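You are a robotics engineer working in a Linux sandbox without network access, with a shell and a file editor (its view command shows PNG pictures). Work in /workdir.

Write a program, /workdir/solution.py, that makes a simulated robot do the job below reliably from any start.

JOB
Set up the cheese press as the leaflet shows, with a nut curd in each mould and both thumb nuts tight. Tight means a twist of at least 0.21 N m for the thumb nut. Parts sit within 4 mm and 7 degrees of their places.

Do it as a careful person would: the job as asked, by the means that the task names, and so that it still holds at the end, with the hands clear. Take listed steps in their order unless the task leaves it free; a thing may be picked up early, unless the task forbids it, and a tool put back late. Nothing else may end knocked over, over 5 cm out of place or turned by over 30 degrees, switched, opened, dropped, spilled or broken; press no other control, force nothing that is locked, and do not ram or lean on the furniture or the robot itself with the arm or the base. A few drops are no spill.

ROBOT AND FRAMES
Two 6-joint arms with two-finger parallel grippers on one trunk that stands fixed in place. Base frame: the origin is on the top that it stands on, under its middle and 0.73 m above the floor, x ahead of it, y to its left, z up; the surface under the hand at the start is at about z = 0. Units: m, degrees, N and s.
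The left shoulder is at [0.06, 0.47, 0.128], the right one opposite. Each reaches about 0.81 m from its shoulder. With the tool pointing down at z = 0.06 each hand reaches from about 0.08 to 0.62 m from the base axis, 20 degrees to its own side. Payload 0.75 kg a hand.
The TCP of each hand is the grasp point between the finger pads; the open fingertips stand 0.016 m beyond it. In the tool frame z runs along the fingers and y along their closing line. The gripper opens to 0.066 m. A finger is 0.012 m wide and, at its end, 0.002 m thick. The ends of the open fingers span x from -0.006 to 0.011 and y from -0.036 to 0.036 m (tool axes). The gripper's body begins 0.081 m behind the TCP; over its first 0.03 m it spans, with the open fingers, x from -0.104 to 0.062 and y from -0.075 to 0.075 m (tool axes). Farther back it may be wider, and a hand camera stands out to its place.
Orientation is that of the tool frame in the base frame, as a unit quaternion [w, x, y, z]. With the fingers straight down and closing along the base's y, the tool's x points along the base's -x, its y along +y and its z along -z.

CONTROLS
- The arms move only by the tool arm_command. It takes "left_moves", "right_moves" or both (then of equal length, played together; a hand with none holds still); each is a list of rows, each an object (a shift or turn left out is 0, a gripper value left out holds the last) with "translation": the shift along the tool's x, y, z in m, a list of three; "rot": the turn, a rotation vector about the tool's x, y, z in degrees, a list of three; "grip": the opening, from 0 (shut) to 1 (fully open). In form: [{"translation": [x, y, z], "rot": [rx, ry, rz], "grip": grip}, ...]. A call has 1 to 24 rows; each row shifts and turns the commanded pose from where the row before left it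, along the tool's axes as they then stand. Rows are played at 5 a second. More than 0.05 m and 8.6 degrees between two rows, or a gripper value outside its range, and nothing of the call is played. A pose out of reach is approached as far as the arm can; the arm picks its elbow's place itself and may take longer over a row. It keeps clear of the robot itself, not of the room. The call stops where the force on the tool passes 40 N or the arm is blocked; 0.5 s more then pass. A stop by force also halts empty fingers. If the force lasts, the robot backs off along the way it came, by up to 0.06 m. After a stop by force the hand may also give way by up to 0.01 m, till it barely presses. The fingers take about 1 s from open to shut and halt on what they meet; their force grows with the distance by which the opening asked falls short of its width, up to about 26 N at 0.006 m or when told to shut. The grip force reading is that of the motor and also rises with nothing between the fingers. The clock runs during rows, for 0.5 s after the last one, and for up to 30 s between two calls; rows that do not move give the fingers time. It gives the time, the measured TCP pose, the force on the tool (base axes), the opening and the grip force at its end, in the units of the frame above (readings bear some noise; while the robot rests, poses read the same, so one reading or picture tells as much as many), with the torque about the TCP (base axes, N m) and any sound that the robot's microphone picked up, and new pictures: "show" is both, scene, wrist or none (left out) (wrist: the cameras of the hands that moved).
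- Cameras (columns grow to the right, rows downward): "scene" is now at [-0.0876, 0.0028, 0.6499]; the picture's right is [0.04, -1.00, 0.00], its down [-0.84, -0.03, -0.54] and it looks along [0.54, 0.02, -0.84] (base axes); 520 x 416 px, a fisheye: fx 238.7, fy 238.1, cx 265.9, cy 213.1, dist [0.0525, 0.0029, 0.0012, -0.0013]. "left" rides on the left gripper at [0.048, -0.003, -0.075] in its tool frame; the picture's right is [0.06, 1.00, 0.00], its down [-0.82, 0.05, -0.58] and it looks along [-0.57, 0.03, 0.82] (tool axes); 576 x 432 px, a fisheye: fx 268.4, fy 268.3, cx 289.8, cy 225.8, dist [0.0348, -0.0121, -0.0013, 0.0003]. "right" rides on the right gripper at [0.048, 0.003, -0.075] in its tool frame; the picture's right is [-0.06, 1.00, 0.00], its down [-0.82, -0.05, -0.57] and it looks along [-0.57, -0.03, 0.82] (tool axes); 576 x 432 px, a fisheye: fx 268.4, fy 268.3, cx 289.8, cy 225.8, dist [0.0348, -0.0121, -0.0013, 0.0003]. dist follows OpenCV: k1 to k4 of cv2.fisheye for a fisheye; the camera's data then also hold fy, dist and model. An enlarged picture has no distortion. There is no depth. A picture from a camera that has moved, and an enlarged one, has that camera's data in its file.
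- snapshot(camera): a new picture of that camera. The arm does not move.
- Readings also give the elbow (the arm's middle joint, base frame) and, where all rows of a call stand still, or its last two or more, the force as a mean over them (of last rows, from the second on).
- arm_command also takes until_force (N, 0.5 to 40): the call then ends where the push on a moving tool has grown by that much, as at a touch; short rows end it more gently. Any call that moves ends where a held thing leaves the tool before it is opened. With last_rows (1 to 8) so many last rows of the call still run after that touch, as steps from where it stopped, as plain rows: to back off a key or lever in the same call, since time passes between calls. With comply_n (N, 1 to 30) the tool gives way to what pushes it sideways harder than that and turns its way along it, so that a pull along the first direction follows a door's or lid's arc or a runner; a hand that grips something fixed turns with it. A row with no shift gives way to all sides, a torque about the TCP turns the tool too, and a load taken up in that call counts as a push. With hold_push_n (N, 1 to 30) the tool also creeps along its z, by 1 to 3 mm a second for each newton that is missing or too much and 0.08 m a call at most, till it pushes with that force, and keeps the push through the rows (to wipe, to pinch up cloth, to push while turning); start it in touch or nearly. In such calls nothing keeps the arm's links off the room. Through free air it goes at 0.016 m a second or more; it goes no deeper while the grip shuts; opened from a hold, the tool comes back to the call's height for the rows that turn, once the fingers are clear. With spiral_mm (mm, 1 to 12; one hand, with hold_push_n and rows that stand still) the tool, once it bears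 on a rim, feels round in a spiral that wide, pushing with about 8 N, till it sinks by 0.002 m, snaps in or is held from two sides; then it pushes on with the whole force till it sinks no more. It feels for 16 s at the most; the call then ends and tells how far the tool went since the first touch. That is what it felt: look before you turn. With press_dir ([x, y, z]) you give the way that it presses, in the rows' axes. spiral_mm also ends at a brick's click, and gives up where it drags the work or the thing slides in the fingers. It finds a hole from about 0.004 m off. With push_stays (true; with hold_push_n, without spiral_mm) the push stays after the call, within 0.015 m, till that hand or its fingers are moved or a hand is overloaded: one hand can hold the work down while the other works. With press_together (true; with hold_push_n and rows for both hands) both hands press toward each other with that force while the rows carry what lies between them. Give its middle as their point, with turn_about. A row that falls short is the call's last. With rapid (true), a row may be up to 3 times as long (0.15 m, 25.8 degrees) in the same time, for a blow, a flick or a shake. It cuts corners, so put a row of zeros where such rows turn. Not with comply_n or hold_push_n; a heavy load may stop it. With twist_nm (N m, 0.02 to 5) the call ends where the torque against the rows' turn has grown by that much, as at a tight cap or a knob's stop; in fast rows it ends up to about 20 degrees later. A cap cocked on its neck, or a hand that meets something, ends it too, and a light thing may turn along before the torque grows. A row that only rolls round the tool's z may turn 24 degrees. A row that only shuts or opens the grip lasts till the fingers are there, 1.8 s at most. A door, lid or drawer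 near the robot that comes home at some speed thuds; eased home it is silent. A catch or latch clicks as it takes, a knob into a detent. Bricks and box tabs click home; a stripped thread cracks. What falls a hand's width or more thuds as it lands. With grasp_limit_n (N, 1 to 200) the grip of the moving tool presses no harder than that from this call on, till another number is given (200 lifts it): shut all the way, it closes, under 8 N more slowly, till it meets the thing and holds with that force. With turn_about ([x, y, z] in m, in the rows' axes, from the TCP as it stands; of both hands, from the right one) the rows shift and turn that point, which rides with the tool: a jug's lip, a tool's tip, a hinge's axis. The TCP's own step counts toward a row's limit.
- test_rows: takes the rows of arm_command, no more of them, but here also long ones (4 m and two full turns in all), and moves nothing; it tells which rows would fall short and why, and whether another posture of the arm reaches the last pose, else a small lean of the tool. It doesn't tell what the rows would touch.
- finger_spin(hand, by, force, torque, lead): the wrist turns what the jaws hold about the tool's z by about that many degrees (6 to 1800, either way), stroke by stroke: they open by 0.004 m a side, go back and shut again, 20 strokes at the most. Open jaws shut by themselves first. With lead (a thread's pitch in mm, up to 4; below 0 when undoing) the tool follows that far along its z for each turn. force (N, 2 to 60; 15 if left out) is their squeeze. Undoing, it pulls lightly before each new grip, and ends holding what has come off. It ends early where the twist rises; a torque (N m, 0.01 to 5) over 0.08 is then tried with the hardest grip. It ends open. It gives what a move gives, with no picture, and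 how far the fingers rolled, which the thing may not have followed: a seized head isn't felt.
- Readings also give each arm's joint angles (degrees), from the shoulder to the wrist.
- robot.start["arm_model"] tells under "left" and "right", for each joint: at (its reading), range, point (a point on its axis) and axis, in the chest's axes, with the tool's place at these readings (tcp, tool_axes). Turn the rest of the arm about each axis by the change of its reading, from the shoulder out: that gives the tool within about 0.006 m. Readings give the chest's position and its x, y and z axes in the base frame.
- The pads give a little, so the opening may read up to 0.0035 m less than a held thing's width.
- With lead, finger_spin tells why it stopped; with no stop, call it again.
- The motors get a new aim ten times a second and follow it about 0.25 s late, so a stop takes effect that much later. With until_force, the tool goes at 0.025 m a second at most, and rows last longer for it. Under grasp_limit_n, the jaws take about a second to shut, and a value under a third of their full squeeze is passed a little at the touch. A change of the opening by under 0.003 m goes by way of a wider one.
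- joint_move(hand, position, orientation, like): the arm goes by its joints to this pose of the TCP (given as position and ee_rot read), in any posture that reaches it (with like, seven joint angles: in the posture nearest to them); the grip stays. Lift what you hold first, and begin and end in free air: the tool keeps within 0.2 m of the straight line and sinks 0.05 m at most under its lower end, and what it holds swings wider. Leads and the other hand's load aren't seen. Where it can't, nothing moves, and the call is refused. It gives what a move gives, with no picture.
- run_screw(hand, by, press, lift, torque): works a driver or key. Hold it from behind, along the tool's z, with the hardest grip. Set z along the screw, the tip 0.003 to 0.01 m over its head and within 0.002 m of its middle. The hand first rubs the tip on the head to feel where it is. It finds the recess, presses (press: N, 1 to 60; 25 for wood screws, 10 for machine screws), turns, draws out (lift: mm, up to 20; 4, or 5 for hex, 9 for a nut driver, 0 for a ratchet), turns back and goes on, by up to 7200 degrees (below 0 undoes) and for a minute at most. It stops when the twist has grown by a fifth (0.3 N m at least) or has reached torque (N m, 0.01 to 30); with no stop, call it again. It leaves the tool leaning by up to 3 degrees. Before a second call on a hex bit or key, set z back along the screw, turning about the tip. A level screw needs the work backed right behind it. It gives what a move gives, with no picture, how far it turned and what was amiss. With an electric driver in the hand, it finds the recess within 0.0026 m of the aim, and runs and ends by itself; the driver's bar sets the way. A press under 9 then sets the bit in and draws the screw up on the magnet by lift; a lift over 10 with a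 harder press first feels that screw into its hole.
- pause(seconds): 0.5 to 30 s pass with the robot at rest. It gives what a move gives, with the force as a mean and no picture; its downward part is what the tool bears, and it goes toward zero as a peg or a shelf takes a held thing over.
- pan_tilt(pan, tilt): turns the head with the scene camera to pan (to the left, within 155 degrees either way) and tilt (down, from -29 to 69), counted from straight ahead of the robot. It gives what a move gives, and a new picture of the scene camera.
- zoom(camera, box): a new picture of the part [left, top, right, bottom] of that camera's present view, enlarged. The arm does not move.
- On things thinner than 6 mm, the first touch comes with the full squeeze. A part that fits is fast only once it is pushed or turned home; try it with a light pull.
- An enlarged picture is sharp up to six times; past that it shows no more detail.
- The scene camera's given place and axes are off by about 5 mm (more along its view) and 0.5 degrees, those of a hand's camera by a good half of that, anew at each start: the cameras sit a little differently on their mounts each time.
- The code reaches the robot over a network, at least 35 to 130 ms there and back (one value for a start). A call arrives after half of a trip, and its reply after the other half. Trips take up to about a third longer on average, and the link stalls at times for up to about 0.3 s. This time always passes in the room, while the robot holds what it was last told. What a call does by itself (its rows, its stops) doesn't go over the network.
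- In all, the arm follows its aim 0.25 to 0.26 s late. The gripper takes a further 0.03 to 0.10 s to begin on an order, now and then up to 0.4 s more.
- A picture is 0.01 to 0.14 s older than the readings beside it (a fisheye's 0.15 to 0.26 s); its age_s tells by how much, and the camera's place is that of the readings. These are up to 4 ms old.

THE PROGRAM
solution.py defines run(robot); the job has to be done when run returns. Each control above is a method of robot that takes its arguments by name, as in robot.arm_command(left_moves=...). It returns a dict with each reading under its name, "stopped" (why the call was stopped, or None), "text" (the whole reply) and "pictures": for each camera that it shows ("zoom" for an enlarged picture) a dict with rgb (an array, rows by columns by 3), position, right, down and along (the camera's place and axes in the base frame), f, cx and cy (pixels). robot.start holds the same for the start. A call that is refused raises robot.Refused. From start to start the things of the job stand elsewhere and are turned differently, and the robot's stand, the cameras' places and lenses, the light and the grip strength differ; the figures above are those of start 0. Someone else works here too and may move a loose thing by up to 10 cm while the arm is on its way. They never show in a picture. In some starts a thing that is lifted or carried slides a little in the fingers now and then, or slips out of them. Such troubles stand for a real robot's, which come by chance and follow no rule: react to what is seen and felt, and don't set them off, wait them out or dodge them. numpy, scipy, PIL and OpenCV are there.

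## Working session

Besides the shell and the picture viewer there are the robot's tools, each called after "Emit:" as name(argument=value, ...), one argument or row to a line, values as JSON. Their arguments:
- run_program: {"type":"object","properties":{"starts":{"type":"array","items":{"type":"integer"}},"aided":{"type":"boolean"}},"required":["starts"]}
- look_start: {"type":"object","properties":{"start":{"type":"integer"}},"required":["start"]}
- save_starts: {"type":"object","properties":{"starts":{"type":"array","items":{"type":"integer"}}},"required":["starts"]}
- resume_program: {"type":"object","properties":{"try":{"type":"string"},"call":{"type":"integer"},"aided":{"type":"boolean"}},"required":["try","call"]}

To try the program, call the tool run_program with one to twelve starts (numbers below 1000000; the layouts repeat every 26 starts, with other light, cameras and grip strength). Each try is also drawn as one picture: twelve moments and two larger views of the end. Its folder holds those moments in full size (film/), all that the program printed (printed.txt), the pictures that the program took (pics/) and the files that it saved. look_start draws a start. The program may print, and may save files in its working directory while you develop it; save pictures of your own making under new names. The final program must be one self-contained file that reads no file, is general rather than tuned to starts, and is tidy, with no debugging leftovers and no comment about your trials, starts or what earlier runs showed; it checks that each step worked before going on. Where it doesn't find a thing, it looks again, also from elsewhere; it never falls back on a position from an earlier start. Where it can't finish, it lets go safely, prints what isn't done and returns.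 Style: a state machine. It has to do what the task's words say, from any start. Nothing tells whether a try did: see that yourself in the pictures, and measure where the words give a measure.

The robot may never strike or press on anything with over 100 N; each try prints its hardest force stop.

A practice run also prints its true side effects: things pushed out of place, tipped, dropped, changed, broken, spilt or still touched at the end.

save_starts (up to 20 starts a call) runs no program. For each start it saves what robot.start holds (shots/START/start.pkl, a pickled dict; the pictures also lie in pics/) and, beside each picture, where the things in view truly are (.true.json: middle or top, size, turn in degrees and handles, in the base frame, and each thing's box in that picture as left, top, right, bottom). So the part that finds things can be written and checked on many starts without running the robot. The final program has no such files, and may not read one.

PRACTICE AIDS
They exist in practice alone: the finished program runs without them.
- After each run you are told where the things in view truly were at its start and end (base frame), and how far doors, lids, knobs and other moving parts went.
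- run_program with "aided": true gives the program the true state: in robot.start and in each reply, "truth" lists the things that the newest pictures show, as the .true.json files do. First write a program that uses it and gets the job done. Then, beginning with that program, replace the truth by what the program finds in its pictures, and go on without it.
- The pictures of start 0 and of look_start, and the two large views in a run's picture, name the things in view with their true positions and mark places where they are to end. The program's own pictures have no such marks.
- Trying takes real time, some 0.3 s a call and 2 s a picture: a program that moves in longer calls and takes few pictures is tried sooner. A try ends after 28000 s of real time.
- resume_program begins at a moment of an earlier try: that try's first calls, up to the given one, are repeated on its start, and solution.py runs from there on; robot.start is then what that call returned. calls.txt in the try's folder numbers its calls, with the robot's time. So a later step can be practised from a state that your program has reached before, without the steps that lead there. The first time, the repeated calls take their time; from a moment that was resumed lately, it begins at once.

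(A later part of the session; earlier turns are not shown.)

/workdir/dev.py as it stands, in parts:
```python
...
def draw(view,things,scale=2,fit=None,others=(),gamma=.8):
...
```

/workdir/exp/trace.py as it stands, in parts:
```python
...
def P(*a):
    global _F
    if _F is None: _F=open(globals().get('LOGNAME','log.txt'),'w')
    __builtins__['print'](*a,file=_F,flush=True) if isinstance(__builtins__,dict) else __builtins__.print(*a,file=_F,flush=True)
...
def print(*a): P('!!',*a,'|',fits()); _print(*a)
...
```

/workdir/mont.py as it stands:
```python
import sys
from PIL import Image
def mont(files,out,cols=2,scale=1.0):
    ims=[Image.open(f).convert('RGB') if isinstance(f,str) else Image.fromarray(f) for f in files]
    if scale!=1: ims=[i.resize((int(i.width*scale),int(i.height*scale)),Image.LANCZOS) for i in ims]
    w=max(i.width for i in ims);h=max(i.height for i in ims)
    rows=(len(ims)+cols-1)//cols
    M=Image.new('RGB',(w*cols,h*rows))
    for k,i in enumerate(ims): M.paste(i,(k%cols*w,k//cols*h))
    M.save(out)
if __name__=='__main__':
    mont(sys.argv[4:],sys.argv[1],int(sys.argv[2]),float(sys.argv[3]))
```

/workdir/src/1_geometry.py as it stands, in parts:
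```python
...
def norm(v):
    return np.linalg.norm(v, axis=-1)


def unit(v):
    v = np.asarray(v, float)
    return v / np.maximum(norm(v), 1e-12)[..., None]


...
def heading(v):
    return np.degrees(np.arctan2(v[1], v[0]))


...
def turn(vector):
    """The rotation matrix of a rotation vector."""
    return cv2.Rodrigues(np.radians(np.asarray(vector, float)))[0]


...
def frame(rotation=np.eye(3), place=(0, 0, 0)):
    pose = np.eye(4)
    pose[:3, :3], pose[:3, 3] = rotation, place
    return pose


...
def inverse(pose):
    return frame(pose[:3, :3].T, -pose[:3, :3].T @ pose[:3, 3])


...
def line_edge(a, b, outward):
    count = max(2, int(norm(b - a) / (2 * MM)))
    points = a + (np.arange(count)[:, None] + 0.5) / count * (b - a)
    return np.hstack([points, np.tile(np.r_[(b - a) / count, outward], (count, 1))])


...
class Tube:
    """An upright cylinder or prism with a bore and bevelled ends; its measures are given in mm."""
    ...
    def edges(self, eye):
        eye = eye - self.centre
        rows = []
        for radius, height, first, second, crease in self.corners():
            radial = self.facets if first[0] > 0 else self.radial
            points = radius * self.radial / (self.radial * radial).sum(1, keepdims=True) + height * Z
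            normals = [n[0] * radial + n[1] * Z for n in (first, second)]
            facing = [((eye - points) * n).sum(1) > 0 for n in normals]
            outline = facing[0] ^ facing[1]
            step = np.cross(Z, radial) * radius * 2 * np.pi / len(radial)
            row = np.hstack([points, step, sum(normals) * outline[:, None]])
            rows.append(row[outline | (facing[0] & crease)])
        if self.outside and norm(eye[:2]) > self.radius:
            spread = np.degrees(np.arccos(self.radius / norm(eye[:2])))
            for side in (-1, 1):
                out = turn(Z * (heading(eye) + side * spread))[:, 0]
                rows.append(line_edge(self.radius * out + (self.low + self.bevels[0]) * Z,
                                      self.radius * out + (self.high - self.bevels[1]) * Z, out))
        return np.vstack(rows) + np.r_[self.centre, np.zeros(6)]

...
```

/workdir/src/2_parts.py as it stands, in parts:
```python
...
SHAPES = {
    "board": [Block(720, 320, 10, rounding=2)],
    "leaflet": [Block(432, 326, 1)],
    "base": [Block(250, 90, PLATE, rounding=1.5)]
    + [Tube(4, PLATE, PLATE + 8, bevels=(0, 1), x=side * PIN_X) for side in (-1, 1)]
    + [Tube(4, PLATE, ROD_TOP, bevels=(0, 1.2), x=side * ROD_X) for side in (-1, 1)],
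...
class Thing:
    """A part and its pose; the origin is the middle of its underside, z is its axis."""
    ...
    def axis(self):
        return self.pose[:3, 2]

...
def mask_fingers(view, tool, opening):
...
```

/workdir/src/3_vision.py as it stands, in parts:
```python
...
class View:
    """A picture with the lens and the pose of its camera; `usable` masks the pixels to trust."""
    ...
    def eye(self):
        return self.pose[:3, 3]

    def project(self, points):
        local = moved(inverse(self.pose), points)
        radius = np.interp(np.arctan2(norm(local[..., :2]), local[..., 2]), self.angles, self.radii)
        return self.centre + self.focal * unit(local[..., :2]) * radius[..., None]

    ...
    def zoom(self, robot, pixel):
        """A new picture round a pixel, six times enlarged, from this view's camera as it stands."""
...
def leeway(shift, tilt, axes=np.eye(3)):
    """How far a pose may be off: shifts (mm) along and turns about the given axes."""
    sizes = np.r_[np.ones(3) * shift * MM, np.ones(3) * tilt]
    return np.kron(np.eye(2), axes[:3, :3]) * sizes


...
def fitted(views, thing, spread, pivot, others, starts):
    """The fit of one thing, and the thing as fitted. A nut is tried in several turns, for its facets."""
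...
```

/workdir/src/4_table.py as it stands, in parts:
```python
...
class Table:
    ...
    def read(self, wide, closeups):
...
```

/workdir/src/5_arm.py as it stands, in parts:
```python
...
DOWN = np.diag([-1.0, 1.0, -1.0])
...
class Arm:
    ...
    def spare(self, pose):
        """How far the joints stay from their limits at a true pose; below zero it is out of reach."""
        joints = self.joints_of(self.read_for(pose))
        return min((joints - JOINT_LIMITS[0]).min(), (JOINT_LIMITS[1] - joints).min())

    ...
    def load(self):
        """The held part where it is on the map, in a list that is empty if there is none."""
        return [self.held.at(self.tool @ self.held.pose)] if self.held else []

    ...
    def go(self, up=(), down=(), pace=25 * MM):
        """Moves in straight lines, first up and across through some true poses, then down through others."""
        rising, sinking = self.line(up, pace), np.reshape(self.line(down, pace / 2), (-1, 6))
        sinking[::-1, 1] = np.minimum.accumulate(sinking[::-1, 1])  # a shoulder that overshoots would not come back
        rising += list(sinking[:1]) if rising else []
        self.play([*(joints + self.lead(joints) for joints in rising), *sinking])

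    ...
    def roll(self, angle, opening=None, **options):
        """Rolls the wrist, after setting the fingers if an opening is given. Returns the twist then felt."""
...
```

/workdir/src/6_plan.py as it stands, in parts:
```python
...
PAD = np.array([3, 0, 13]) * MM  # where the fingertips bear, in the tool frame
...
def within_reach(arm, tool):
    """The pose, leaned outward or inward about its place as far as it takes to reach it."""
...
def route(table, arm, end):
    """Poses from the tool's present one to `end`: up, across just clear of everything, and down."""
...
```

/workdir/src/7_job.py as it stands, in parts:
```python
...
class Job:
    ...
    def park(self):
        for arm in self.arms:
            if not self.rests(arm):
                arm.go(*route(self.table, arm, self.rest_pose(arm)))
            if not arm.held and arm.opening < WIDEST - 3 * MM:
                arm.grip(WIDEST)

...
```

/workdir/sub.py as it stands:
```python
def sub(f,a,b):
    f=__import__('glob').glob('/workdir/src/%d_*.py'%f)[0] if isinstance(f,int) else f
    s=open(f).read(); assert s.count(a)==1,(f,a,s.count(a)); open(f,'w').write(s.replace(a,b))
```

```bash
cd /workdir && cat exp/t10.py; echo ------; cat exp/det.py; echo ------; cat dev.py; echo -----; cat exp/trace.py; echo ----; cat build.py; ls runs exp
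```

```text
exec(open('dev.py').read())
D=[]
for d,i,b,pic,tool,mount,op,pose in pickle.load(open('exp/nuts.pkl','rb')):
    if b=='grasp': ref=inverse(tool)@pose; ref[1,3]=0
    else:
        v=View(pic); v.pose=mount; mask_fingers(v,np.eye(4),op); D.append((d,i,v,ref))
D=[x for k,x in enumerate(D) if k%2==0 or x[1] in(618,623)]
for name,sh in [((r,lo),Tube(r,lo,16,bore=4.3,bevels=(.6,.6),sides=10)) for r,lo in [(15.3,2),(15.3,3),(15.3,4),(15.3,5),(15.3,6),(15.1,4),(15.1,5)]]:
    R=[]
    for d,i,v,ref in D:
        t=Thing('nut',ref,[sh]); f,q=fitted([v],t,leeway([1,.5,5],[1,7,1]),PAD,[],60)
        R.append([f.support,*(q.foot-t.foot)*1000,np.degrees(q.axis[0]-t.axis[0])])
        if d=='025_start27' and i in(618,623): print('   ',i,np.array(R.pop()))
    R=np.array(R); print(name,len(R),np.median(R,0),np.percentile(np.abs(R-np.median(R,0)),[68,95],axis=0).tolist().__repr__()[:0],np.percentile(np.abs(R-np.median(R,0)),68,axis=0),np.abs(R-np.median(R,0)).max(0))
------
exec(open('dev.py').read())
import copy
D=pickle.load(open('exp/sur.pkl','rb')); ims=[]
for s,(W,V,wide) in D.items():
    if 'ONLY' in globals() and s not in ONLY: continue
    true=wide.pose.copy()
    for v in V+[wide]: v.pose=v.given
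    T=Table(None); t=time.time(); T.read(wide,V); t1=time.time()-t
    M=true@inverse(wide.pose); o=[]
    for p in [T.board,T.base]+T.loose:
        q=p.at(M@p.pose); w=min((w for w in W if w.kind==p.kind),key=lambda w:norm(w.middle-q.middle)); e=norm(w.middle-q.middle)*1000; a=angle_between(Z,p.axis)-w.t['tilt']
        if e>1.5 or abs(a)>2 or False: o.append('%s %.1fmm %.0f/%d s%.2f'%(p.kind,e,a,w.t['tilt'],getattr(p,'score',0)))
    print(s,'%.1fs'%t1,len(T.loose),'z',round(moved(M,[.33,0,0])[2]*1000,1),turn_vector(M)[:2],'base',round(angle_between(Z,T.base.axis),1),round(T.base.foot[2]*1000,1),'leaf',np.round(moved(M,T.leaflet.foot)*1000),o)
    if 'SHOW' in globals() and s in SHOW:
        for i in SHOW[s]: ims.append(draw(V[i],[T.leaflet,*T.things],1))
if ims: mont(ims,'v/a.png',3,1)
------
import pickle,glob,time,sys,os
for _f in sorted(glob.glob('/workdir/src/[1-9]_*.py')): exec(compile(open(_f).read(),_f,'exec'))
from mont import mont
np.set_printoptions(precision=2,suppress=True,linewidth=200)
def rpose(r,h):
    q=r[h+'_ee_rot']; return frame(Rotation.from_quat(q[1:]+q[:1]).as_matrix(),r[h+'_position'])
def draw(view,things,scale=2,fit=None,others=(),gamma=.8):
    im=cv2.resize(np.uint8(255*(np.clip(view.image,0,255)/255)**gamma),None,fx=scale,fy=scale,interpolation=cv2.INTER_CUBIC)
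    if not things: return im
    p=Probes(view,things,others,np.zeros(3),leeway(.01,.001),4)
    if not len(p.pixels): return im
    f=(p.strengths*np.exp(-.5*p.offsets**2)).max(1)
    for u,g in zip(p.pixels,f):
        cv2.circle(im,tuple(np.int32(((u+.5)*scale-.5)*16)),16 if scale>1 else 10,(0,255,0) if g>.4 else (255,0,0),-1,cv2.LINE_AA,4)
    return im
def truth_things(T):
    out=[]
    bd=[t for t in T if 'board' in t['name']]
    for t in T:
        k=t['name'].split()[-1]
        if k not in SHAPES: continue
        R=turn(Z*t['yaw']); c=np.array(t['centre'])
        if t['tilt']>3 and bd:
            b=bd[0]; l=turn(Z*b['yaw']).T@(c-b['centre']); i=np.argmax(np.abs(l[:2])-[.36,.16]); o=turn(Z*b['yaw'])[:,i]*np.sign(l[i])
            R=turn(np.cross(Z,o)*t['tilt'])
        th=Thing(k,frame(R)); th.pose[:3,3]=c-R[:,2]*th.height/2; th.t=t; out.append(th)
    return out
def records(folder):
    f=open(folder+'/rec.pkl','rb')
    while True:
        try: n,k,r=pickle.load(f)
        except EOFError: return
        if isinstance(r,dict):
            for p in r['pictures'].values(): p['rgb']=cv2.imdecode(p['rgb'],1)
        yield n,k,r
exec(open('/workdir/exp/state.py').read())
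class Replay:
    class Refused(Exception): pass
    def __init__(s,folder,n=0,stop=10**9):
        s.it=records(folder); s.start=next(s.it)[2]; s.n=0; s.stop=stop
        for _ in range(n): next(s.it); s.n+=1
    def __getattr__(s,name):
        def call(**k):
            if s.n>=s.stop: raise KeyboardInterrupt
            n,kk,r=next(s.it); s.n+=1
            if n!=name: print('DIVERGED',s.n,n,name); raise KeyboardInterrupt
            return r
        return call
def job_at(folder,n,name=None,n0=0):
    F=open(folder+'/states.pkl','rb')
    while True:
        a,b,data=pickle.load(F)
        if a==n and name in(None,b): return load_job(data,Replay(folder,n-n0))
-----
# ---- dev tracing
import pickle,time,sys,traceback,os
np.set_printoptions(precision=1,suppress=True,linewidth=200)
_F=None
def P(*a):
    global _F
    if _F is None: _F=open(globals().get('LOGNAME','log.txt'),'w')
    __builtins__['print'](*a,file=_F,flush=True) if isinstance(__builtins__,dict) else __builtins__.print(*a,file=_F,flush=True)
_print=print
def print(*a): P('!!',*a,'|',fits()); _print(*a)
class Rec:
    def __init__(s,robot):
        s.r=robot; s.Refused=robot.Refused; s.start=robot.start; s.n=globals().get('N0',0); s.clock=0; s.f=open('rec.pkl','wb'); s.put('start',{},robot.start); Rec.me=s
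    def put(s,name,k,r):
        if isinstance(r,dict):
            s.clock=r.get('clock',s.clock)
            r=dict(r); r['pictures']={c:{**p,'rgb':cv2.imencode('.png',p['rgb'],[cv2.IMWRITE_PNG_COMPRESSION,1])[1]} for c,p in (r.get('pictures') or {}).items()}
        pickle.dump((name,k,r),s.f); s.f.flush()
    def __getattr__(s,name):
        def call(**k):
            s.n+=1
            try: r=getattr(s.r,name)(**k)
            except s.Refused as e: s.put(name,k,str(e)); raise
            s.put(name,k,r)
            extra=[l for l in r['text'].split('\n') if not l.startswith(('left_','right_','chest','head','clock','stops so','left joints','right joints'))]
            if name not in('snapshot','zoom','pan_tilt') and extra: P('      TEXT',s.n,name,extra)
            return r
        return call
def _wrap(cls,name,after=None,before=None):
    if not hasattr(cls,name): return
    f=getattr(cls,name)
    def g(s,*a,**k):
        if before: before(s,*a,**k)
        r=f(s,*a,**k)
        if after: after(s,r,*a,**k)
        return r
    g.__name__=name; setattr(cls,name,g)
FITS=[]
def _fit(s,r,views,things,spread,pivot,others=(),*a,**k):
    s.tag='%s:%.2f/%d%s'%(things[0].kind if len(things)==1 else 'all' if things[0].kind=='board' else 'press',s.support,s.count,str((moved(s.motion,pivot)-pivot)*1000).replace(' ',',').replace(',,',',').replace('[,','['))
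    FITS.append(s.tag)
    if 'ONFIT' in globals(): ONFIT(s,views,things,others)
_wrap(Fit,'__init__',_fit)
def fits():
    t=' '.join(FITS[-7:]); FITS.clear(); return t
_S=open('states.pkl','wb')
def _enter(j,name):
    FITS.clear(); P('[%d %.0fs] %s'%(Rec.me.n,Rec.me.clock,name)); pickle.dump((Rec.me.n,name,dump_job(j)),_S); _S.flush()
def rel(j):
    r=inverse(j.seat)@j.arm.load[0].pose
    return 'rel %s tilt %s%s'%(r[:3,3]*1000,np.degrees(r[:2,2]),' yaw %.2f'%(wrap(2*heading(r[:3,0]))/2) if j.kind=='bar' else '')
for _n in 'begin survey search reach grasp carry align lower perch run_down tighten leave release recover put_aside finish'.split():
    _wrap(Job,_n,before=lambda s,_n=_n:_enter(s,_n))
_wrap(Job,'prepare',lambda s,r:r==s.reach and P('== %s %s %s cost %.1f at %s tilt %.0f pitch %.0f x %.0f spot %s'%(s.kind,s.plan.step,s.arm.side,s.plan.cost,s.plan.part.foot*1000,angle_between(Z,s.plan.part.axis),angle_between(-Z,s.plan.hold[:3,2]),s.plan.hold[0,3]*1000,s.plan.spot and s.plan.spot.foot*1000)))
_wrap(Job,'find_part',lambda s,r,p:P('   part',Rec.me.n,'off',(inverse(s.goal)@s.arm.tool)[:3,3]*1000,fits()))
_wrap(Job,'grasp',lambda s,r:P('   held',Rec.me.n,'w %.1f'%(s.arm.opening*1000),s.arm.held.foot*1000,np.degrees(s.arm.held.axis[:2]),fits()))
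_wrap(Job,'measure',lambda s,r:P('   meas',Rec.me.n,rel(s),'miss %.1f'%(s.miss*1000),'held',s.arm.held.foot*1000,fits()))
def _cg(s,r):
    c=sys._getframe(2).f_code.co_name
    if c in('lower','align'): P('     ',c,rel(s),'F',s.arm.reply[s.arm.side+'_wrist_force'])
_wrap(Job,'check_grip',_cg)
_wrap(Arm,'stir',before=lambda s,r:P('      lower STIR rel [%.1f] tilt'%(r*1000)))
_wrap(Job,'lower',lambda s,r:P('   end',Rec.me.n,rel(s),'held',s.arm.held.foot*1000,fits()))
_cm=colour_match
def colour_match(*a):
    r=_cm(*a); FITS.append('col%.2f'%r); return r
_wrap(Table,'check_seats',before=lambda s,c:(setattr(s,'_b',FITS[-1]),FITS.clear(),setattr(s,'_d',set(s.doubtful))),after=lambda s,r,c:P('   seat',s._d,'OK' if not s.doubtful else 'NOT SEEN %s'%s.doubtful,s._b,' '.join(f.split('[')[0].replace(':0.',':').replace('col0.','c') for f in FITS),[(k[0][0]+str(k[1]),*np.round(moved(inverse(s.base.pose),p.foot)*1000,1).tolist()) for k,p in s.seated.items()][-3:]))
def _sv(s,r):
    now={}
    for p in [s.base]+s.loose: now[(p.kind,*np.round(p.middle*1000).astype(int).tolist(),int(angle_between(Z,p.axis)))]=p
    old=getattr(s,'_old',{}); s._old=now
    P('   map',len(s.loose),'of',len(s.open_steps),[k for k in now if not any(k[0]==o[0] and np.abs(np.subtract(k[1:],o[1:])).max()<4 for o in old)])
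_wrap(Table,'survey',_sv); _wrap(Table,'look_for',lambda s,r,*a:_sv(s,r))
TW=[]
_wrap(Arm,'roll',lambda s,r,a,**k:TW.append('%.0f:%.2f/%.0f'%(a,r,s.opening*1000)))
def _es(s,r,*a):
    P('   stroke',Rec.me.n,' '.join(TW),'tool',moved(inverse(s.table.seated[s.plan.step].pose),s.arm.tool[:3,3])*1000); TW.clear()
_wrap(Job,'end_stroke',_es)
_wrap(Job,'perch',lambda s,r:P('== perch',s.plan.step,s.arm.side,'stroke %.0f'%s.plan.stroke,'lean %.0f'%angle_between(-Z,s.plan.tool[:3,2]),s.arm.joints))
def _resume(robot):
    j=load_job(STATE,robot); j.begin=getattr(j,STATE_NAME)
    for k,v in vars(Job(robot)).items(): vars(j).setdefault(k,v)
    j0=Job(robot)
    for o,n in zip([j.table,*j.arms],[j0.table,*j0.arms]):
        for k,v in vars(n).items(): vars(o).setdefault(k,v)
    if 'PATCH' in globals(): PATCH(j)
    j.run()
_run=run
def run(robot):
    try: _resume(Rec(robot)) if 'STATE' in globals() else _run(Rec(robot))
    except Exception as e: P(traceback.format_exc()); _print('CRASH',repr(e)); raise SystemExit(1)
----
import sys,glob,pickle
src=''.join(open(f).read() for f in sorted(glob.glob('/workdir/src/[1-9]_*.py')))
src=src.rstrip('\n')+'\n'
for f in sys.argv[1:]:
    if ':' in f:
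        d,n,name=f.split(':'); F=open(d+'/states.pkl','rb')
        while True:
            a,b,data=pickle.load(F)
            if a==int(n) and b==name: break
        src+='\nSTATE=%r\nSTATE_NAME=%r\nN0=%s\n'%(data,name,n); continue
    if f=='exp/trace.py': src+='\n\n'+open('exp/state.py').read()
    src+='\n\n'+open(f).read()
open('/workdir/solution.py','w').write(src)
compile(src,'solution.py','exec')
print(len(src.splitlines()),'lines')
exp:
a.py
aid.py
cmd.py
collect.py
defl.py
det.py
e1.py
e2.py
e3.py
fing.py
g.py
head.py
mk.py
mock.py
nut.py
nut2.py
nuts.pkl
ov.py
pic.py
reach.py
reg.pkl
seg.py
st.py
state.py
stop.py
sum.py
sur.pkl
t1.py
t10.py
t11.py
t2.py
t3.py
t4.py
t5.py
t6.py
t7.py
t8.py
t9.py
trace.py
x.py

runs:
001_start0
003_start0
004_start0
005_start0
005_start10
005_start2
005_start3
005_start5
005_start7
006_start5
007_start9
008_start10
008_start3
009_start10
010_start10
011_start5
012_start5
013_start5
014_start5
015_start5
016_start5
017_start5
018_start5
019_start5
020_start5
021_start26
021_start27
021_start28
021_start29
021_start30
021_start32
021_start33
021_start34
021_start35
021_start36
021_start37
021_start38
022_start26
022_start28
023_start26
023_start28
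023_start32
024_start26
024_start27
024_start28
024_start29
024_start30
024_start31
025_start27
025_start33
025_start34
025_start35
025_start36
025_start37
025_start38
025_start52
026_start27
```

```bash
cd /workdir && ls runs/025_start33 runs/025_start33/film | head -40; cat exp/t11.py; cat exp/pic.py; cat mont.py
```

```text
runs/025_start33:
calls.txt
film
film.png
log.txt
pics
printed.txt
rec.pkl
solution.py
states.pkl

runs/025_start33/film:
00_0s.png
01_50s.png
02_107s.png
03_188s.png
04_287s.png
05_406s.png
06_562s.png
07_677s.png
08_776s.png
09_939s.png
10_1074s.png
11_1248s.png
exec(open('dev.py').read())
ims=[]
for d,i,b,pic,tool,mount,op,pose in pickle.load(open('exp/nuts.pkl','rb')):
    if b=='grasp' and pose[2,2]>.999:
        v=View(pic); v.pose=tool@mount
        g=np.mgrid[-22:22:300j,-22:22:300j,16:17].transpose(1,2,3,0)[:,:,0]*MM
        im=np.uint8(np.clip(255*(v.colours(v.project(moved(pose,g)))/160)**.6,0,255)); 
        for r in(16,4):
            for p in ring(36): cv2.circle(im,tuple(np.int32(149.5+p[:2]*r*299/44)),1,(255,255,0),-1)
        ims.append(im)
mont(ims[::3][:8],'v/a.png',4,1)
import sys
exec(open('dev.py').read())
d=sys.argv[1]; N=[int(x) for x in sys.argv[4:]]; ims={}
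for i,(n,k,r) in enumerate(records(d)):
    if i in N and r['pictures']:
        im=np.ascontiguousarray(list(r['pictures'].values())[0]['rgb']); cv2.putText(im,'%d %s'%(i,k.get('camera','')),(4,16),0,.55,(255,255,0),1); ims[i]=im
    if i>max(N): break
mont([ims[i] for i in N if i in ims],'v/a.png',int(sys.argv[2]),float(sys.argv[3]))
import sys
from PIL import Image
def mont(files,out,cols=2,scale=1.0):
    ims=[Image.open(f).convert('RGB') if isinstance(f,str) else Image.fromarray(f) for f in files]
    if scale!=1: ims=[i.resize((int(i.width*scale),int(i.height*scale)),Image.LANCZOS) for i in ims]
    w=max(i.width for i in ims);h=max(i.height for i in ims)
    rows=(len(ims)+cols-1)//cols
    M=Image.new('RGB',(w*cols,h*rows))
    for k,i in enumerate(ims): M.paste(i,(k%cols*w,k//cols*h))
    M.save(out)
if __name__=='__main__':
    mont(sys.argv[4:],sys.argv[1],int(sys.argv[2]),float(sys.argv[3]))
```

```bash
cd /workdir && tail -12 runs/025_start33/log.txt | cut -c1-300; python3 - <<'E'
exec(open('dev.py').read())
D=pickle.load(open('exp/sur.pkl','rb'))
for s,(W,V,wide) in D.items():
    print(s,[(w.kind,w.t['tilt'],round(w.t['centre'][2]*1000)) for w in W if w.t['tilt']>2 and w.kind!='leaflet'])
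print([w.t for w in W if w.kind=='nut'])
E
cat exp/stop.py; cat exp/state.py
```

```text
   part 932 off [-0.   0.1 -2.3] all:0.60/343[0.1,0.,-0.3] press:0.55/410[0.,0.,0.] col0.76
   part 934 off [0.8 0.8 0.5] all:0.60/328[0.4,0.5,0.9] press:0.53/390[-0.2,-0.2,0.,] col0.73
== perch ('nut', -1) right stroke 280 lean 0 [  59.3   -8.5  116.5    1.7   70.8 -139.9]
[935 1203s] run_down
[935 1203s] tighten
   stroke 968 3:-0.01/47 3:0.05/47 3:0.00/47 3:0.04/47 3:0.06/47 3:0.04/47 -18:0.00/47 18:0.16/27 16:0.12/27 16:0.16/27 16:0.18/27 14:0.14/27 14:0.20/27 11:0.19/27 11:0.20/27 11:0.17/27 11:0.20/27 11:0.18/27 11:0.25/27 5:0.27/27 4:0.27/27 4:0.25/27 4:0.30/27 3:0.25/27 3:0.32/27 3:0.31/27 3:0.28/27 3
[968 1238s] leave
[969 1240s] survey
   seat set() OK base:0.77/349[0.6,0.7,0.,] disc:00/0 c50 disc:00/0 c50 mould:76/207 c99 mould:70/112 c97 curd:00/0 c50 curd:00/0 c50 follower:69/87 c73 follower:77/41 c78 bar:91/419 c86 spring:71/32 c85 spring:67/13 c50 nut:65/212 c91 nut:65/65 c90 [('s1', 99.2, 0.6, 102.0), ('n-1', -99.6, 0.1, 127
   map 0 of 0 []
[980 1247s] finish
!! The press is set up and both thumb nuts are tight. | 
26 [('nut', 15, 10)]
27 [('mould', 18, 32), ('mould', 12, 30), ('curd', 21, 21), ('follower', 26, 26)]
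28 [('curd', 22, 21), ('spring', 90, 8)]
29 [('disc', 14, 10), ('mould', 13, 31), ('curd', 17, 20), ('follower', 19, 24), ('spring', 90, 8)]
30 [('mould', 13, 30), ('curd', 21, 21)]
32 [('disc', 18, 12), ('disc', 17, 12), ('mould', 12, 30)]
33 [('disc', 22, 13), ('mould', 12, 30), ('curd', 20, 20), ('curd', 19, 20), ('spring', 90, 8), ('nut', 15, 10)]
34 [('mould', 11, 30), ('mould', 10, 30), ('curd', 20, 20)]
35 [('curd', 19, 20), ('follower', 15, 23)]
36 [('disc', 16, 11), ('disc', 26, 14), ('mould', 13, 31), ('nut', 16, 10)]
37 [('mould', 13, 30), ('curd', 19, 20), ('curd', 22, 21), ('follower', 15, 23), ('follower', 23, 25)]
38 [('mould', 12, 30)]
[{'name': 'thumb nut', 'centre': [0.378, 0.185, 0.018], 'size': [0.032, 0.032, 0.016], 'yaw': -173.0, 'tilt': 0, 'foot_top_z': [0.01, 0.026]}, {'name': 'thumb nut', 'centre': [0.217, -0.163, 0.018], 'size': [0.032, 0.032, 0.016], 'yaw': -74.0, 'tilt': 0, 'foot_top_z': [0.01, 0.026]}]
# stop after the next survey
_ch=Job.choose
def _stop(s):
    _stop.n+=1
    return None if _stop.n>=globals().get('STOPS',1) else _ch(s)
_stop.n=0; _stop.__name__='choose'; Job.choose=_stop
# ---- dev: snapshots of the job's state
import types,io,pickle,sys,zlib
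def _mod():
    m=sys.modules['sol']=types.ModuleType('sol')
    for n,c in list(globals().items()):
        if isinstance(c,type) and n in 'Tube Block Wires Thing View Table Arm Job Plan Perch Stance Sighting Part'.split(): c.__module__='sol'; setattr(m,n,c)
def dump_job(j):
    _mod(); b=io.BytesIO(); p=pickle.Pickler(b)
    p.persistent_id=lambda o:'robot' if o is j.robot else 'img' if isinstance(o,np.ndarray) and o.size>300000 else None
    p.dump(j); return zlib.compress(b.getvalue(),1)
def load_job(data,robot):
    _mod(); u=pickle.Unpickler(io.BytesIO(zlib.decompress(data))); u.persistent_load=lambda i:robot if i=='robot' else None; return u.load()
```

```bash
cd /workdir && cat > exp/side.py <<'E'
def PATCH(j):
    def look():
        t=j.table
        for arm in j.arms:
            nut=min((n for (k,_),n in t.seated.items() if k=='nut'),key=lambda n:norm(n.foot-arm.shoulder))
            d=unit((nut.foot-arm.shoulder)*[1,1,0])
            P(nut.foot,d)
            pose=frame(turn(Z*heading(d))@DOWN@turn(Y*-50),nut.foot-d*0.09-0.05*Z)
            P(arm.spare(pose))
            try:
                arm.go(*route(t,arm,within_reach(arm,pose)))
            except Setback as e: P(e); continue
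            v=arm.look(t.things); z=v.zoom(j.robot,v.project(nut.middle))
            u=np.int32(v.project(nut.middle))
            z2=View(j.robot.zoom(camera=arm.side,box=[*(u-70).tolist(),*(u+70).tolist()])['pictures']['zoom']); z2.pose=v.pose@inverse(v.given)@z2.given
            pickle.dump((z2.image,z2.pose,z2.focal,z2.centre,nut.pose),open(arm.side+'.pkl','wb'))
            cv2.imwrite(arm.side+'_side.png',np.uint8(z2.image[...,::-1]))
            j.park()
    j.begin=look
E
python3 build.py exp/trace.py exp/side.py runs/025_start33:980:finish
```

```text
1894 lines
```

Emit:
resume_program(
  try="025_start33",
  call=980,
)

```text
start 33: the program crashed; ended at 1256 s after 3 calls; force stops 1, the hardest at 41 N; side effects: none; picture: runs/027_start33/film.png
truly, at the start (base frame, m): press base middle [0.293, -0.146, 0.083], turned 41.0 degrees; drain disc middle [0.405, 0.06, 0.015], turned 45.0 degrees; drain disc middle [0.184, -0.319, 0.013], turned -155.0 degrees; cheese mould middle [0.166, 0.056, 0.03], turned 74.0 degrees; cheese mould middle [0.375, -0.37, 0.035], turned 134.0 degrees; nut curd middle [0.523, 0.184, 0.02], turned 78.0 degrees; nut curd middle [0.176, -0.39, 0.02], turned 1.0 degrees; wooden follower middle [0.324, 0.207, 0.028], turned 22.0 degrees; wooden follower middle [0.22, -0.461, 0.028], turned 168.0 degrees; press spring middle [0.405, 0.271, 0.008], turned 2.0 degrees; press spring middle [0.482, -0.327, 0.022], turned -151.0 degrees; cross bar middle [0.477, -0.127, 0.016], turned -100.0 degrees; thumb nut middle [0.178, 0.2, 0.01], turned 25.0 degrees; thumb nut middle [0.462, -0.435, 0.018], turned 69.0 degrees; red cloth middle [0.339, -0.614, 0.005], its own corners [[0.474, -0.544, 0.001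], [0.467, -0.689, 0.001], [0.217, -0.715, 0.001], [0.209, -0.578, 0.001]], 56% lying open; green prep board middle [0.35, -0.11, 0.005], turned -90.0 degrees
truly, at the end (base frame, m): press base middle [0.293, -0.146, 0.083], turned 40.0 degrees; cheese mould middle [0.262, -0.172, 0.051], turned 72.0 degrees; cheese mould middle [0.326, -0.118, 0.051], turned 115.0 degrees; wooden follower middle [0.327, -0.118, 0.082], turned 101.0 degrees; wooden follower middle [0.263, -0.172, 0.082], turned 168.0 degrees; press spring middle [0.369, -0.082, 0.124], turned -166.0 degrees; press spring middle [0.218, -0.21, 0.124], turned 178.0 degrees; cross bar middle [0.293, -0.145, 0.106], turned -140.0 degrees; thumb nut middle [0.369, -0.081, 0.144], turned 46.0 degrees; thumb nut middle [0.217, -0.211, 0.144], turned 74.0 degrees; green prep board middle [0.35, -0.11, 0.005], turned -90.0 degrees; leaflet middle [0.623, -0.11, 0.133], turned -90.0 degrees; red cloth middle [0.339, -0.614, 0.005], its own corners [[0.474, -0.544, 0.001], [0.467, -0.689, 0.001], [0.217, -0.715, 0.001], [0.209, -0.578, 0.001]], 56% lying open; cream cloth middle [0.357, 0.4, 0.009], its own corners [[0.234, 0.305, 0.001], [0.241, 0.456, 0.001], [0.479, 0.5, 0.001], [0.478, 0.34, 0.001]], 43% lying open
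CRASH AttributeError("'Tube' object has no attribute 'facets'")
```

```bash
cd /workdir && python3 - <<'E'
s=open('exp/trace.py').read()
s=s.replace("    if 'PATCH' in globals(): PATCH(j)","    for t in [*j.table.things,j.table.leaflet,*[a.held for a in j.arms if a.held]]: t.shapes=SHAPES[t.kind]\n    if 'PATCH' in globals(): PATCH(j)")
open('exp/trace.py','w').write(s)
E
python3 build.py exp/trace.py exp/side.py runs/025_start33:980:finish
```

```text
1895 lines
```

Emit:
resume_program(
  try="025_start33",
  call=980,
)

```text
start 33: the program crashed; ended at 1269 s after 11 calls; force stops 0; side effects: none; picture: runs/028_start33/film.png
truly, at the start (base frame, m): press base middle [0.293, -0.146, 0.083], turned 41.0 degrees; drain disc middle [0.405, 0.06, 0.015], turned 45.0 degrees; drain disc middle [0.184, -0.319, 0.013], turned -155.0 degrees; cheese mould middle [0.166, 0.056, 0.03], turned 74.0 degrees; cheese mould middle [0.375, -0.37, 0.035], turned 134.0 degrees; nut curd middle [0.523, 0.184, 0.02], turned 78.0 degrees; nut curd middle [0.176, -0.39, 0.02], turned 1.0 degrees; wooden follower middle [0.324, 0.207, 0.028], turned 22.0 degrees; wooden follower middle [0.22, -0.461, 0.028], turned 168.0 degrees; press spring middle [0.405, 0.271, 0.008], turned 2.0 degrees; press spring middle [0.482, -0.327, 0.022], turned -151.0 degrees; cross bar middle [0.477, -0.127, 0.016], turned -100.0 degrees; thumb nut middle [0.178, 0.2, 0.01], turned 25.0 degrees; thumb nut middle [0.462, -0.435, 0.018], turned 69.0 degrees; red cloth middle [0.339, -0.614, 0.005], its own corners [[0.474, -0.544, 0.001], [0.467, -0.689, 0.001], [0.217, -0.715, 0.001], [0.209, -0.578, 0.001]], 56% lying open; green prep board middle [0.35, -0.11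, 0.005], turned -90.0 degrees
truly, at the end (base frame, m): press base middle [0.293, -0.146, 0.083], turned 40.0 degrees; cheese mould middle [0.262, -0.172, 0.051], turned 72.0 degrees; cheese mould middle [0.326, -0.118, 0.051], turned 115.0 degrees; wooden follower middle [0.327, -0.118, 0.082], turned 101.0 degrees; wooden follower middle [0.263, -0.172, 0.082], turned 168.0 degrees; press spring middle [0.369, -0.082, 0.124], turned -166.0 degrees; press spring middle [0.218, -0.21, 0.124], turned 178.0 degrees; cross bar middle [0.293, -0.145, 0.106], turned -140.0 degrees; thumb nut middle [0.369, -0.081, 0.144], turned 46.0 degrees; thumb nut middle [0.217, -0.211, 0.144], turned 74.0 degrees; cream cloth middle [0.357, 0.4, 0.009], its own corners [[0.234, 0.305, 0.001], [0.241, 0.456, 0.001], [0.479, 0.5, 0.001], [0.478, 0.34, 0.001]], 43% lying open; green prep board middle [0.35, -0.11, 0.005], turned -90.0 degrees; red cloth middle [0.339, -0.614, 0.005], its own corners [[0.474, -0.544, 0.001], [0.467, -0.689, 0.001], [0.217, -0.715, 0.001], [0.209, -0.578, 0.001]], 56% lying open
Setback in look: 453 is not a number from 0 to 432
CRASH AttributeError("Can't get local object 'PATCH.<locals>.look'")
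```

```bash
cd /workdir && ls runs/028_start33 runs/028_start33/pics; python3 mont.py v/a.png 3 0.8 runs/028_start33/pics/*.png
```

```text
runs/028_start33:
calls.txt
film
film.png
left.pkl
left_side.png
log.txt
pics
printed.txt
rec.pkl
solution.py
states.pkl

runs/028_start33/pics:
1039_zoom.json
1039_zoom.png
1042_left.json
1042_left.png
1043_zoom.json
1043_zoom.png
1044_zoom.json
1044_zoom.png
1048_right.json
1048_right.png
1049_zoom.json
1049_zoom.png
```

View /workdir/v/a.png

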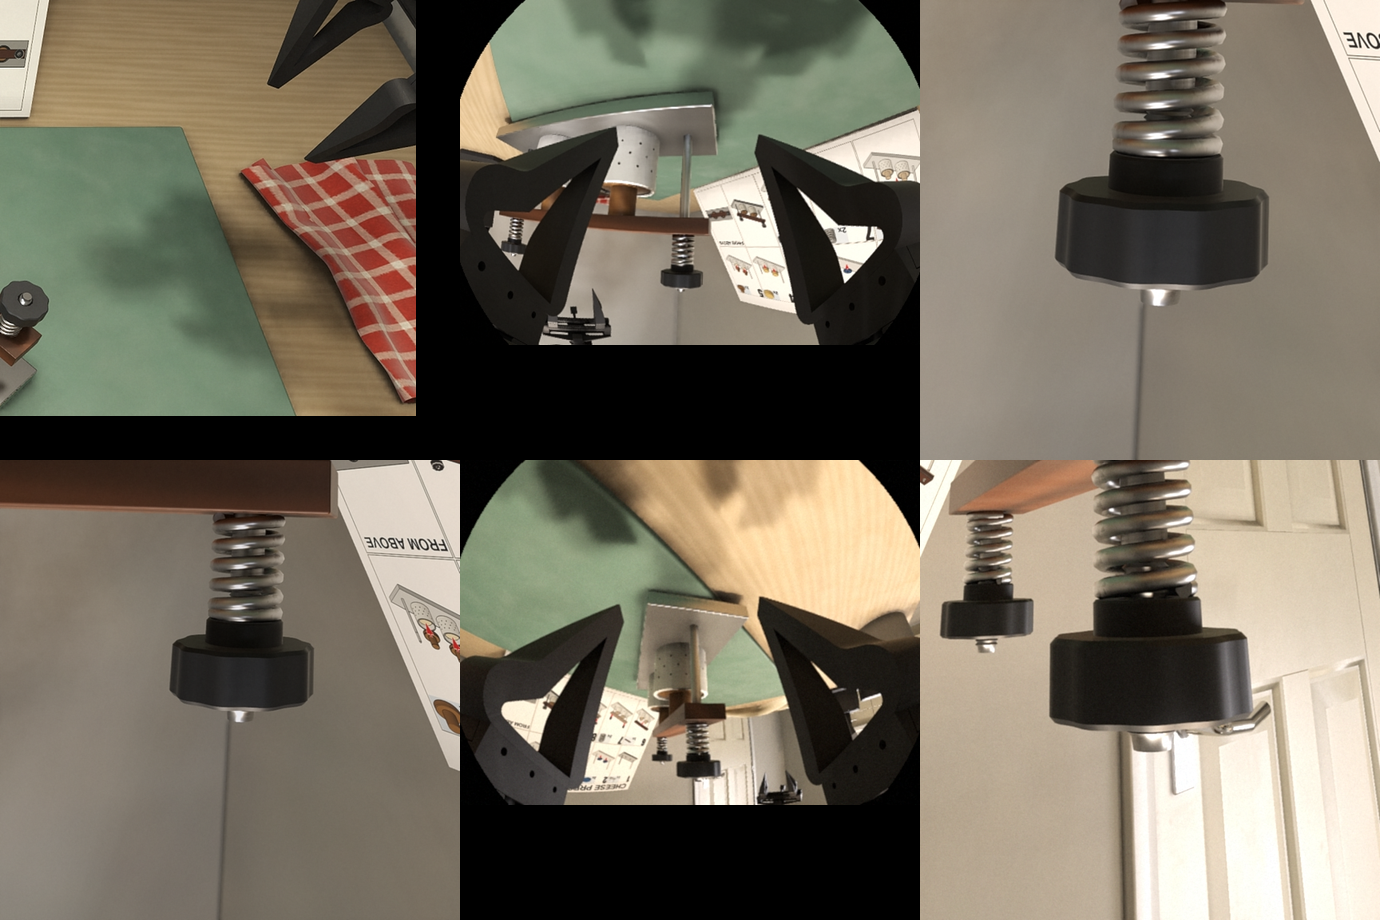

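```bash
cd /workdir && cat > exp/t12.py <<'E'
exec(open('dev.py').read())
im,pose,focal,centre,npose=pickle.load(open('runs/028_start33/left.pkl','rb'))
v=View(dict(rgb=im,right=pose[:3,0],down=pose[:3,1],along=pose[:3,2],position=pose[:3,3],f=focal[0],fy=focal[1],cx=centre[0],cy=centre[1]))
D=[]
for d,i,b,pic,tool,mount,op,pose in pickle.load(open('exp/nuts.pkl','rb')):
    if b=='grasp': ref=inverse(tool)@pose; ref[1,3]=0
    else:
        w=View(pic); w.pose=mount; mask_fingers(w,np.eye(4),op); D.append((d,i,w,ref))
D=[x for k,x in enumerate(D) if k%2==0 and not(x[0]=='025_start27' and x[1] in(618,623))]
ims=[]
for r,bev,sides in [(15.3,.6,10),(15.45,.6,10),(15.3,1.2,10),(15.45,1.2,10),(15.6,1.2,10),(15.45,1.2,12)]:
    sh=[Tube(8.5,0,5,bore=4.3),Tube(r,5,16,bore=4.3,bevels=(bev,bev),sides=sides)]
    f,q=fitted([v],Thing('nut',npose,sh),leeway(2,1),npose[:3,3],[],40); ims.append(draw(v,[q],2)[300:760,330:900])
    print(r,bev,sides,'side',round(f.support,2),(q.foot-npose[:3,3])*1000,end=' ')
    R=[]
    for d,i,w,ref in D:
        t=Thing('nut',ref,sh); f,q=fitted([w],t,leeway([1,.5,5],[1,7,1]),PAD,[],60)
        R.append([f.support,*(q.foot-t.foot)*1000,np.degrees(q.axis[0]-t.axis[0])])
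    R=np.array(R); print(len(R),np.median(R,0),np.percentile(np.abs(R-np.median(R,0)),68,axis=0),np.abs(R-np.median(R,0)).max(0))
mont(ims,'v/a.png',3,.8)
E
python3 exp/t12.py
```

```text
15.3 0.6 10 side 0.63 [ 1.29  0.15 -0.09] 32 [ 0.74  0.43 -0.07 -1.42  1.01] [0.06 0.88 0.19 1.13 0.62] [0.13 1.54 0.32 2.09 5.77]
15.45 0.6 10 side 0.63 [ 1.12  0.27 -0.12] 32 [ 0.74  0.09 -0.06 -0.78  0.96] [0.06 0.88 0.19 1.23 0.67] [0.14 1.48 0.3  2.05 5.49]
15.3 1.2 10 side 0.55 [-0.96  3.28 -0.64] 32 [ 0.73  1.2  -0.05 -2.78 -0.42] [0.05 0.48 0.21 0.8  0.71] [0.12 1.21 0.36 2.25 6.1 ]
15.45 1.2 10 side 0.57 [-0.76  2.87 -0.57] 32 [ 0.72  0.8  -0.05 -2.24 -0.53] [0.05 0.47 0.22 0.76 0.92] [0.14 1.26 0.36 2.4  6.23]
15.6 1.2 10 side 0.57 [-0.55  2.32 -0.46] 32 [ 0.72  0.57 -0.03 -1.69 -0.71] [0.06 0.49 0.17 0.68 0.73] [0.16 1.32 0.34 2.54 6.24]
15.45 1.2 12 side 0.55 [-1.24  3.63 -0.62] 32 [ 0.65  1.05 -0.02 -2.58 -0.64] [0.04 0.59 0.2  0.84 1.22] [0.15 1.38 0.38 2.46 6.36]
```

View /workdir/v/a.png

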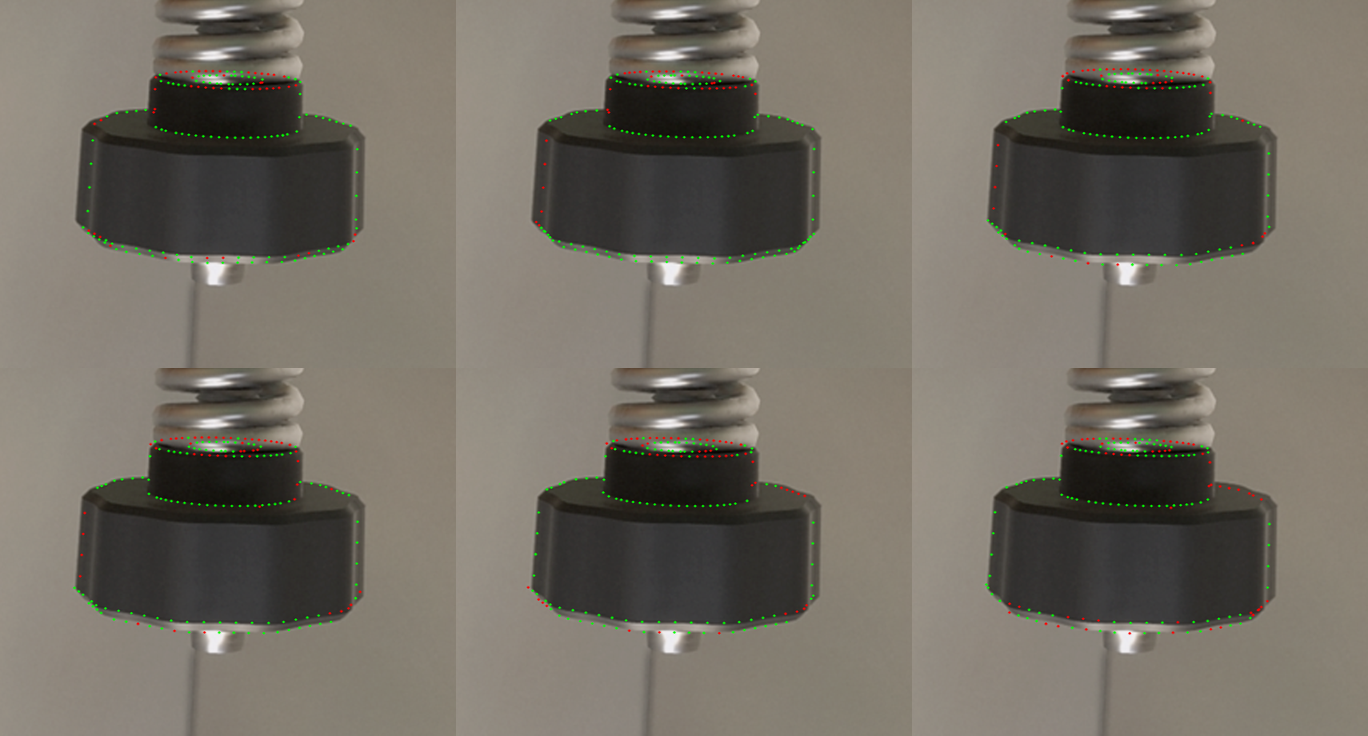

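```bash
cd /workdir && python3 - <<'E'
from sub import sub
sub(1,'''        if self.outside and norm(eye[:2]) > self.radius:
            spread = np.degrees(np.arccos(self.radius / norm(eye[:2])))
            for side in (-1, 1):
                out = turn(Z * (heading(eye) + side * spread))[:, 0]
                rows.append(line_edge(self.radius * out + (self.low + self.bevels[0]) * Z,
                                      self.radius * out + (self.high - self.bevels[1]) * Z, out))
''','''        facing = self.outside & (self.facets @ eye > self.radius)
        for index in np.flatnonzero(facing != np.roll(facing, 1)):
            out = unit(self.facets[index] + self.facets[index - 1])
            corner = out * self.radius / (out @ self.facets[index])
            rows.append(line_edge(corner + (self.low + self.bevels[0]) * Z,
                                  corner + (self.high - self.bevels[1]) * Z, out))
''')
s=open('exp/t12.py').read().replace("[(15.3,.6,10),(15.45,.6,10),(15.3,1.2,10),(15.45,1.2,10),(15.6,1.2,10),(15.45,1.2,12)]","[(15.3,.6,10),(15.45,.6,10),(15.3,.9,10),(15.45,.9,10),(15.6,.9,10),(15.6,.6,10)]")
open('exp/t12.py','w').write(s)
E
python3 exp/t12.py
```

```text
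15.3 0.6 10 side 0.65 [ 0.9  -0.17 -0.09] 32 [ 0.74  0.44 -0.08 -1.43  1.01] [0.05 0.88 0.19 1.15 0.63] [0.13 1.56 0.33 2.07 5.84]
15.45 0.6 10 side 0.65 [ 0.66  0.83 -0.23] 32 [ 0.74  0.09 -0.05 -0.78  0.86] [0.07 0.87 0.17 1.29 0.71] [0.14 1.93 0.29 2.05 5.78]
15.3 0.9 10 side 0.66 [-0.45  2.71 -0.53] 32 [ 0.74  0.71 -0.05 -2.18  0.33] [0.05 0.67 0.21 0.97 0.6 ] [0.13 1.44 0.32 2.16 5.92]
15.45 0.9 10 side 0.68 [-0.06  2.09 -0.43] 32 [ 0.73  0.42 -0.06 -1.54  0.11] [0.06 0.63 0.21 1.01 0.69] [0.14 1.38 0.29 2.23 6.08]
15.6 0.9 10 side 0.68 [ 0.43  1.25 -0.28] 32 [ 0.73  0.13 -0.04 -0.87 -0.  ] [0.05 0.65 0.15 1.01 0.67] [0.13 1.18 0.3  2.29 6.02]
15.6 0.6 10 side 0.67 [ 1.1   0.12 -0.11] 32 [ 0.74 -0.22 -0.08 -0.14  0.68] [0.06 0.88 0.18 1.14 0.8 ] [0.12 1.46 0.28 2.28 5.91]
```

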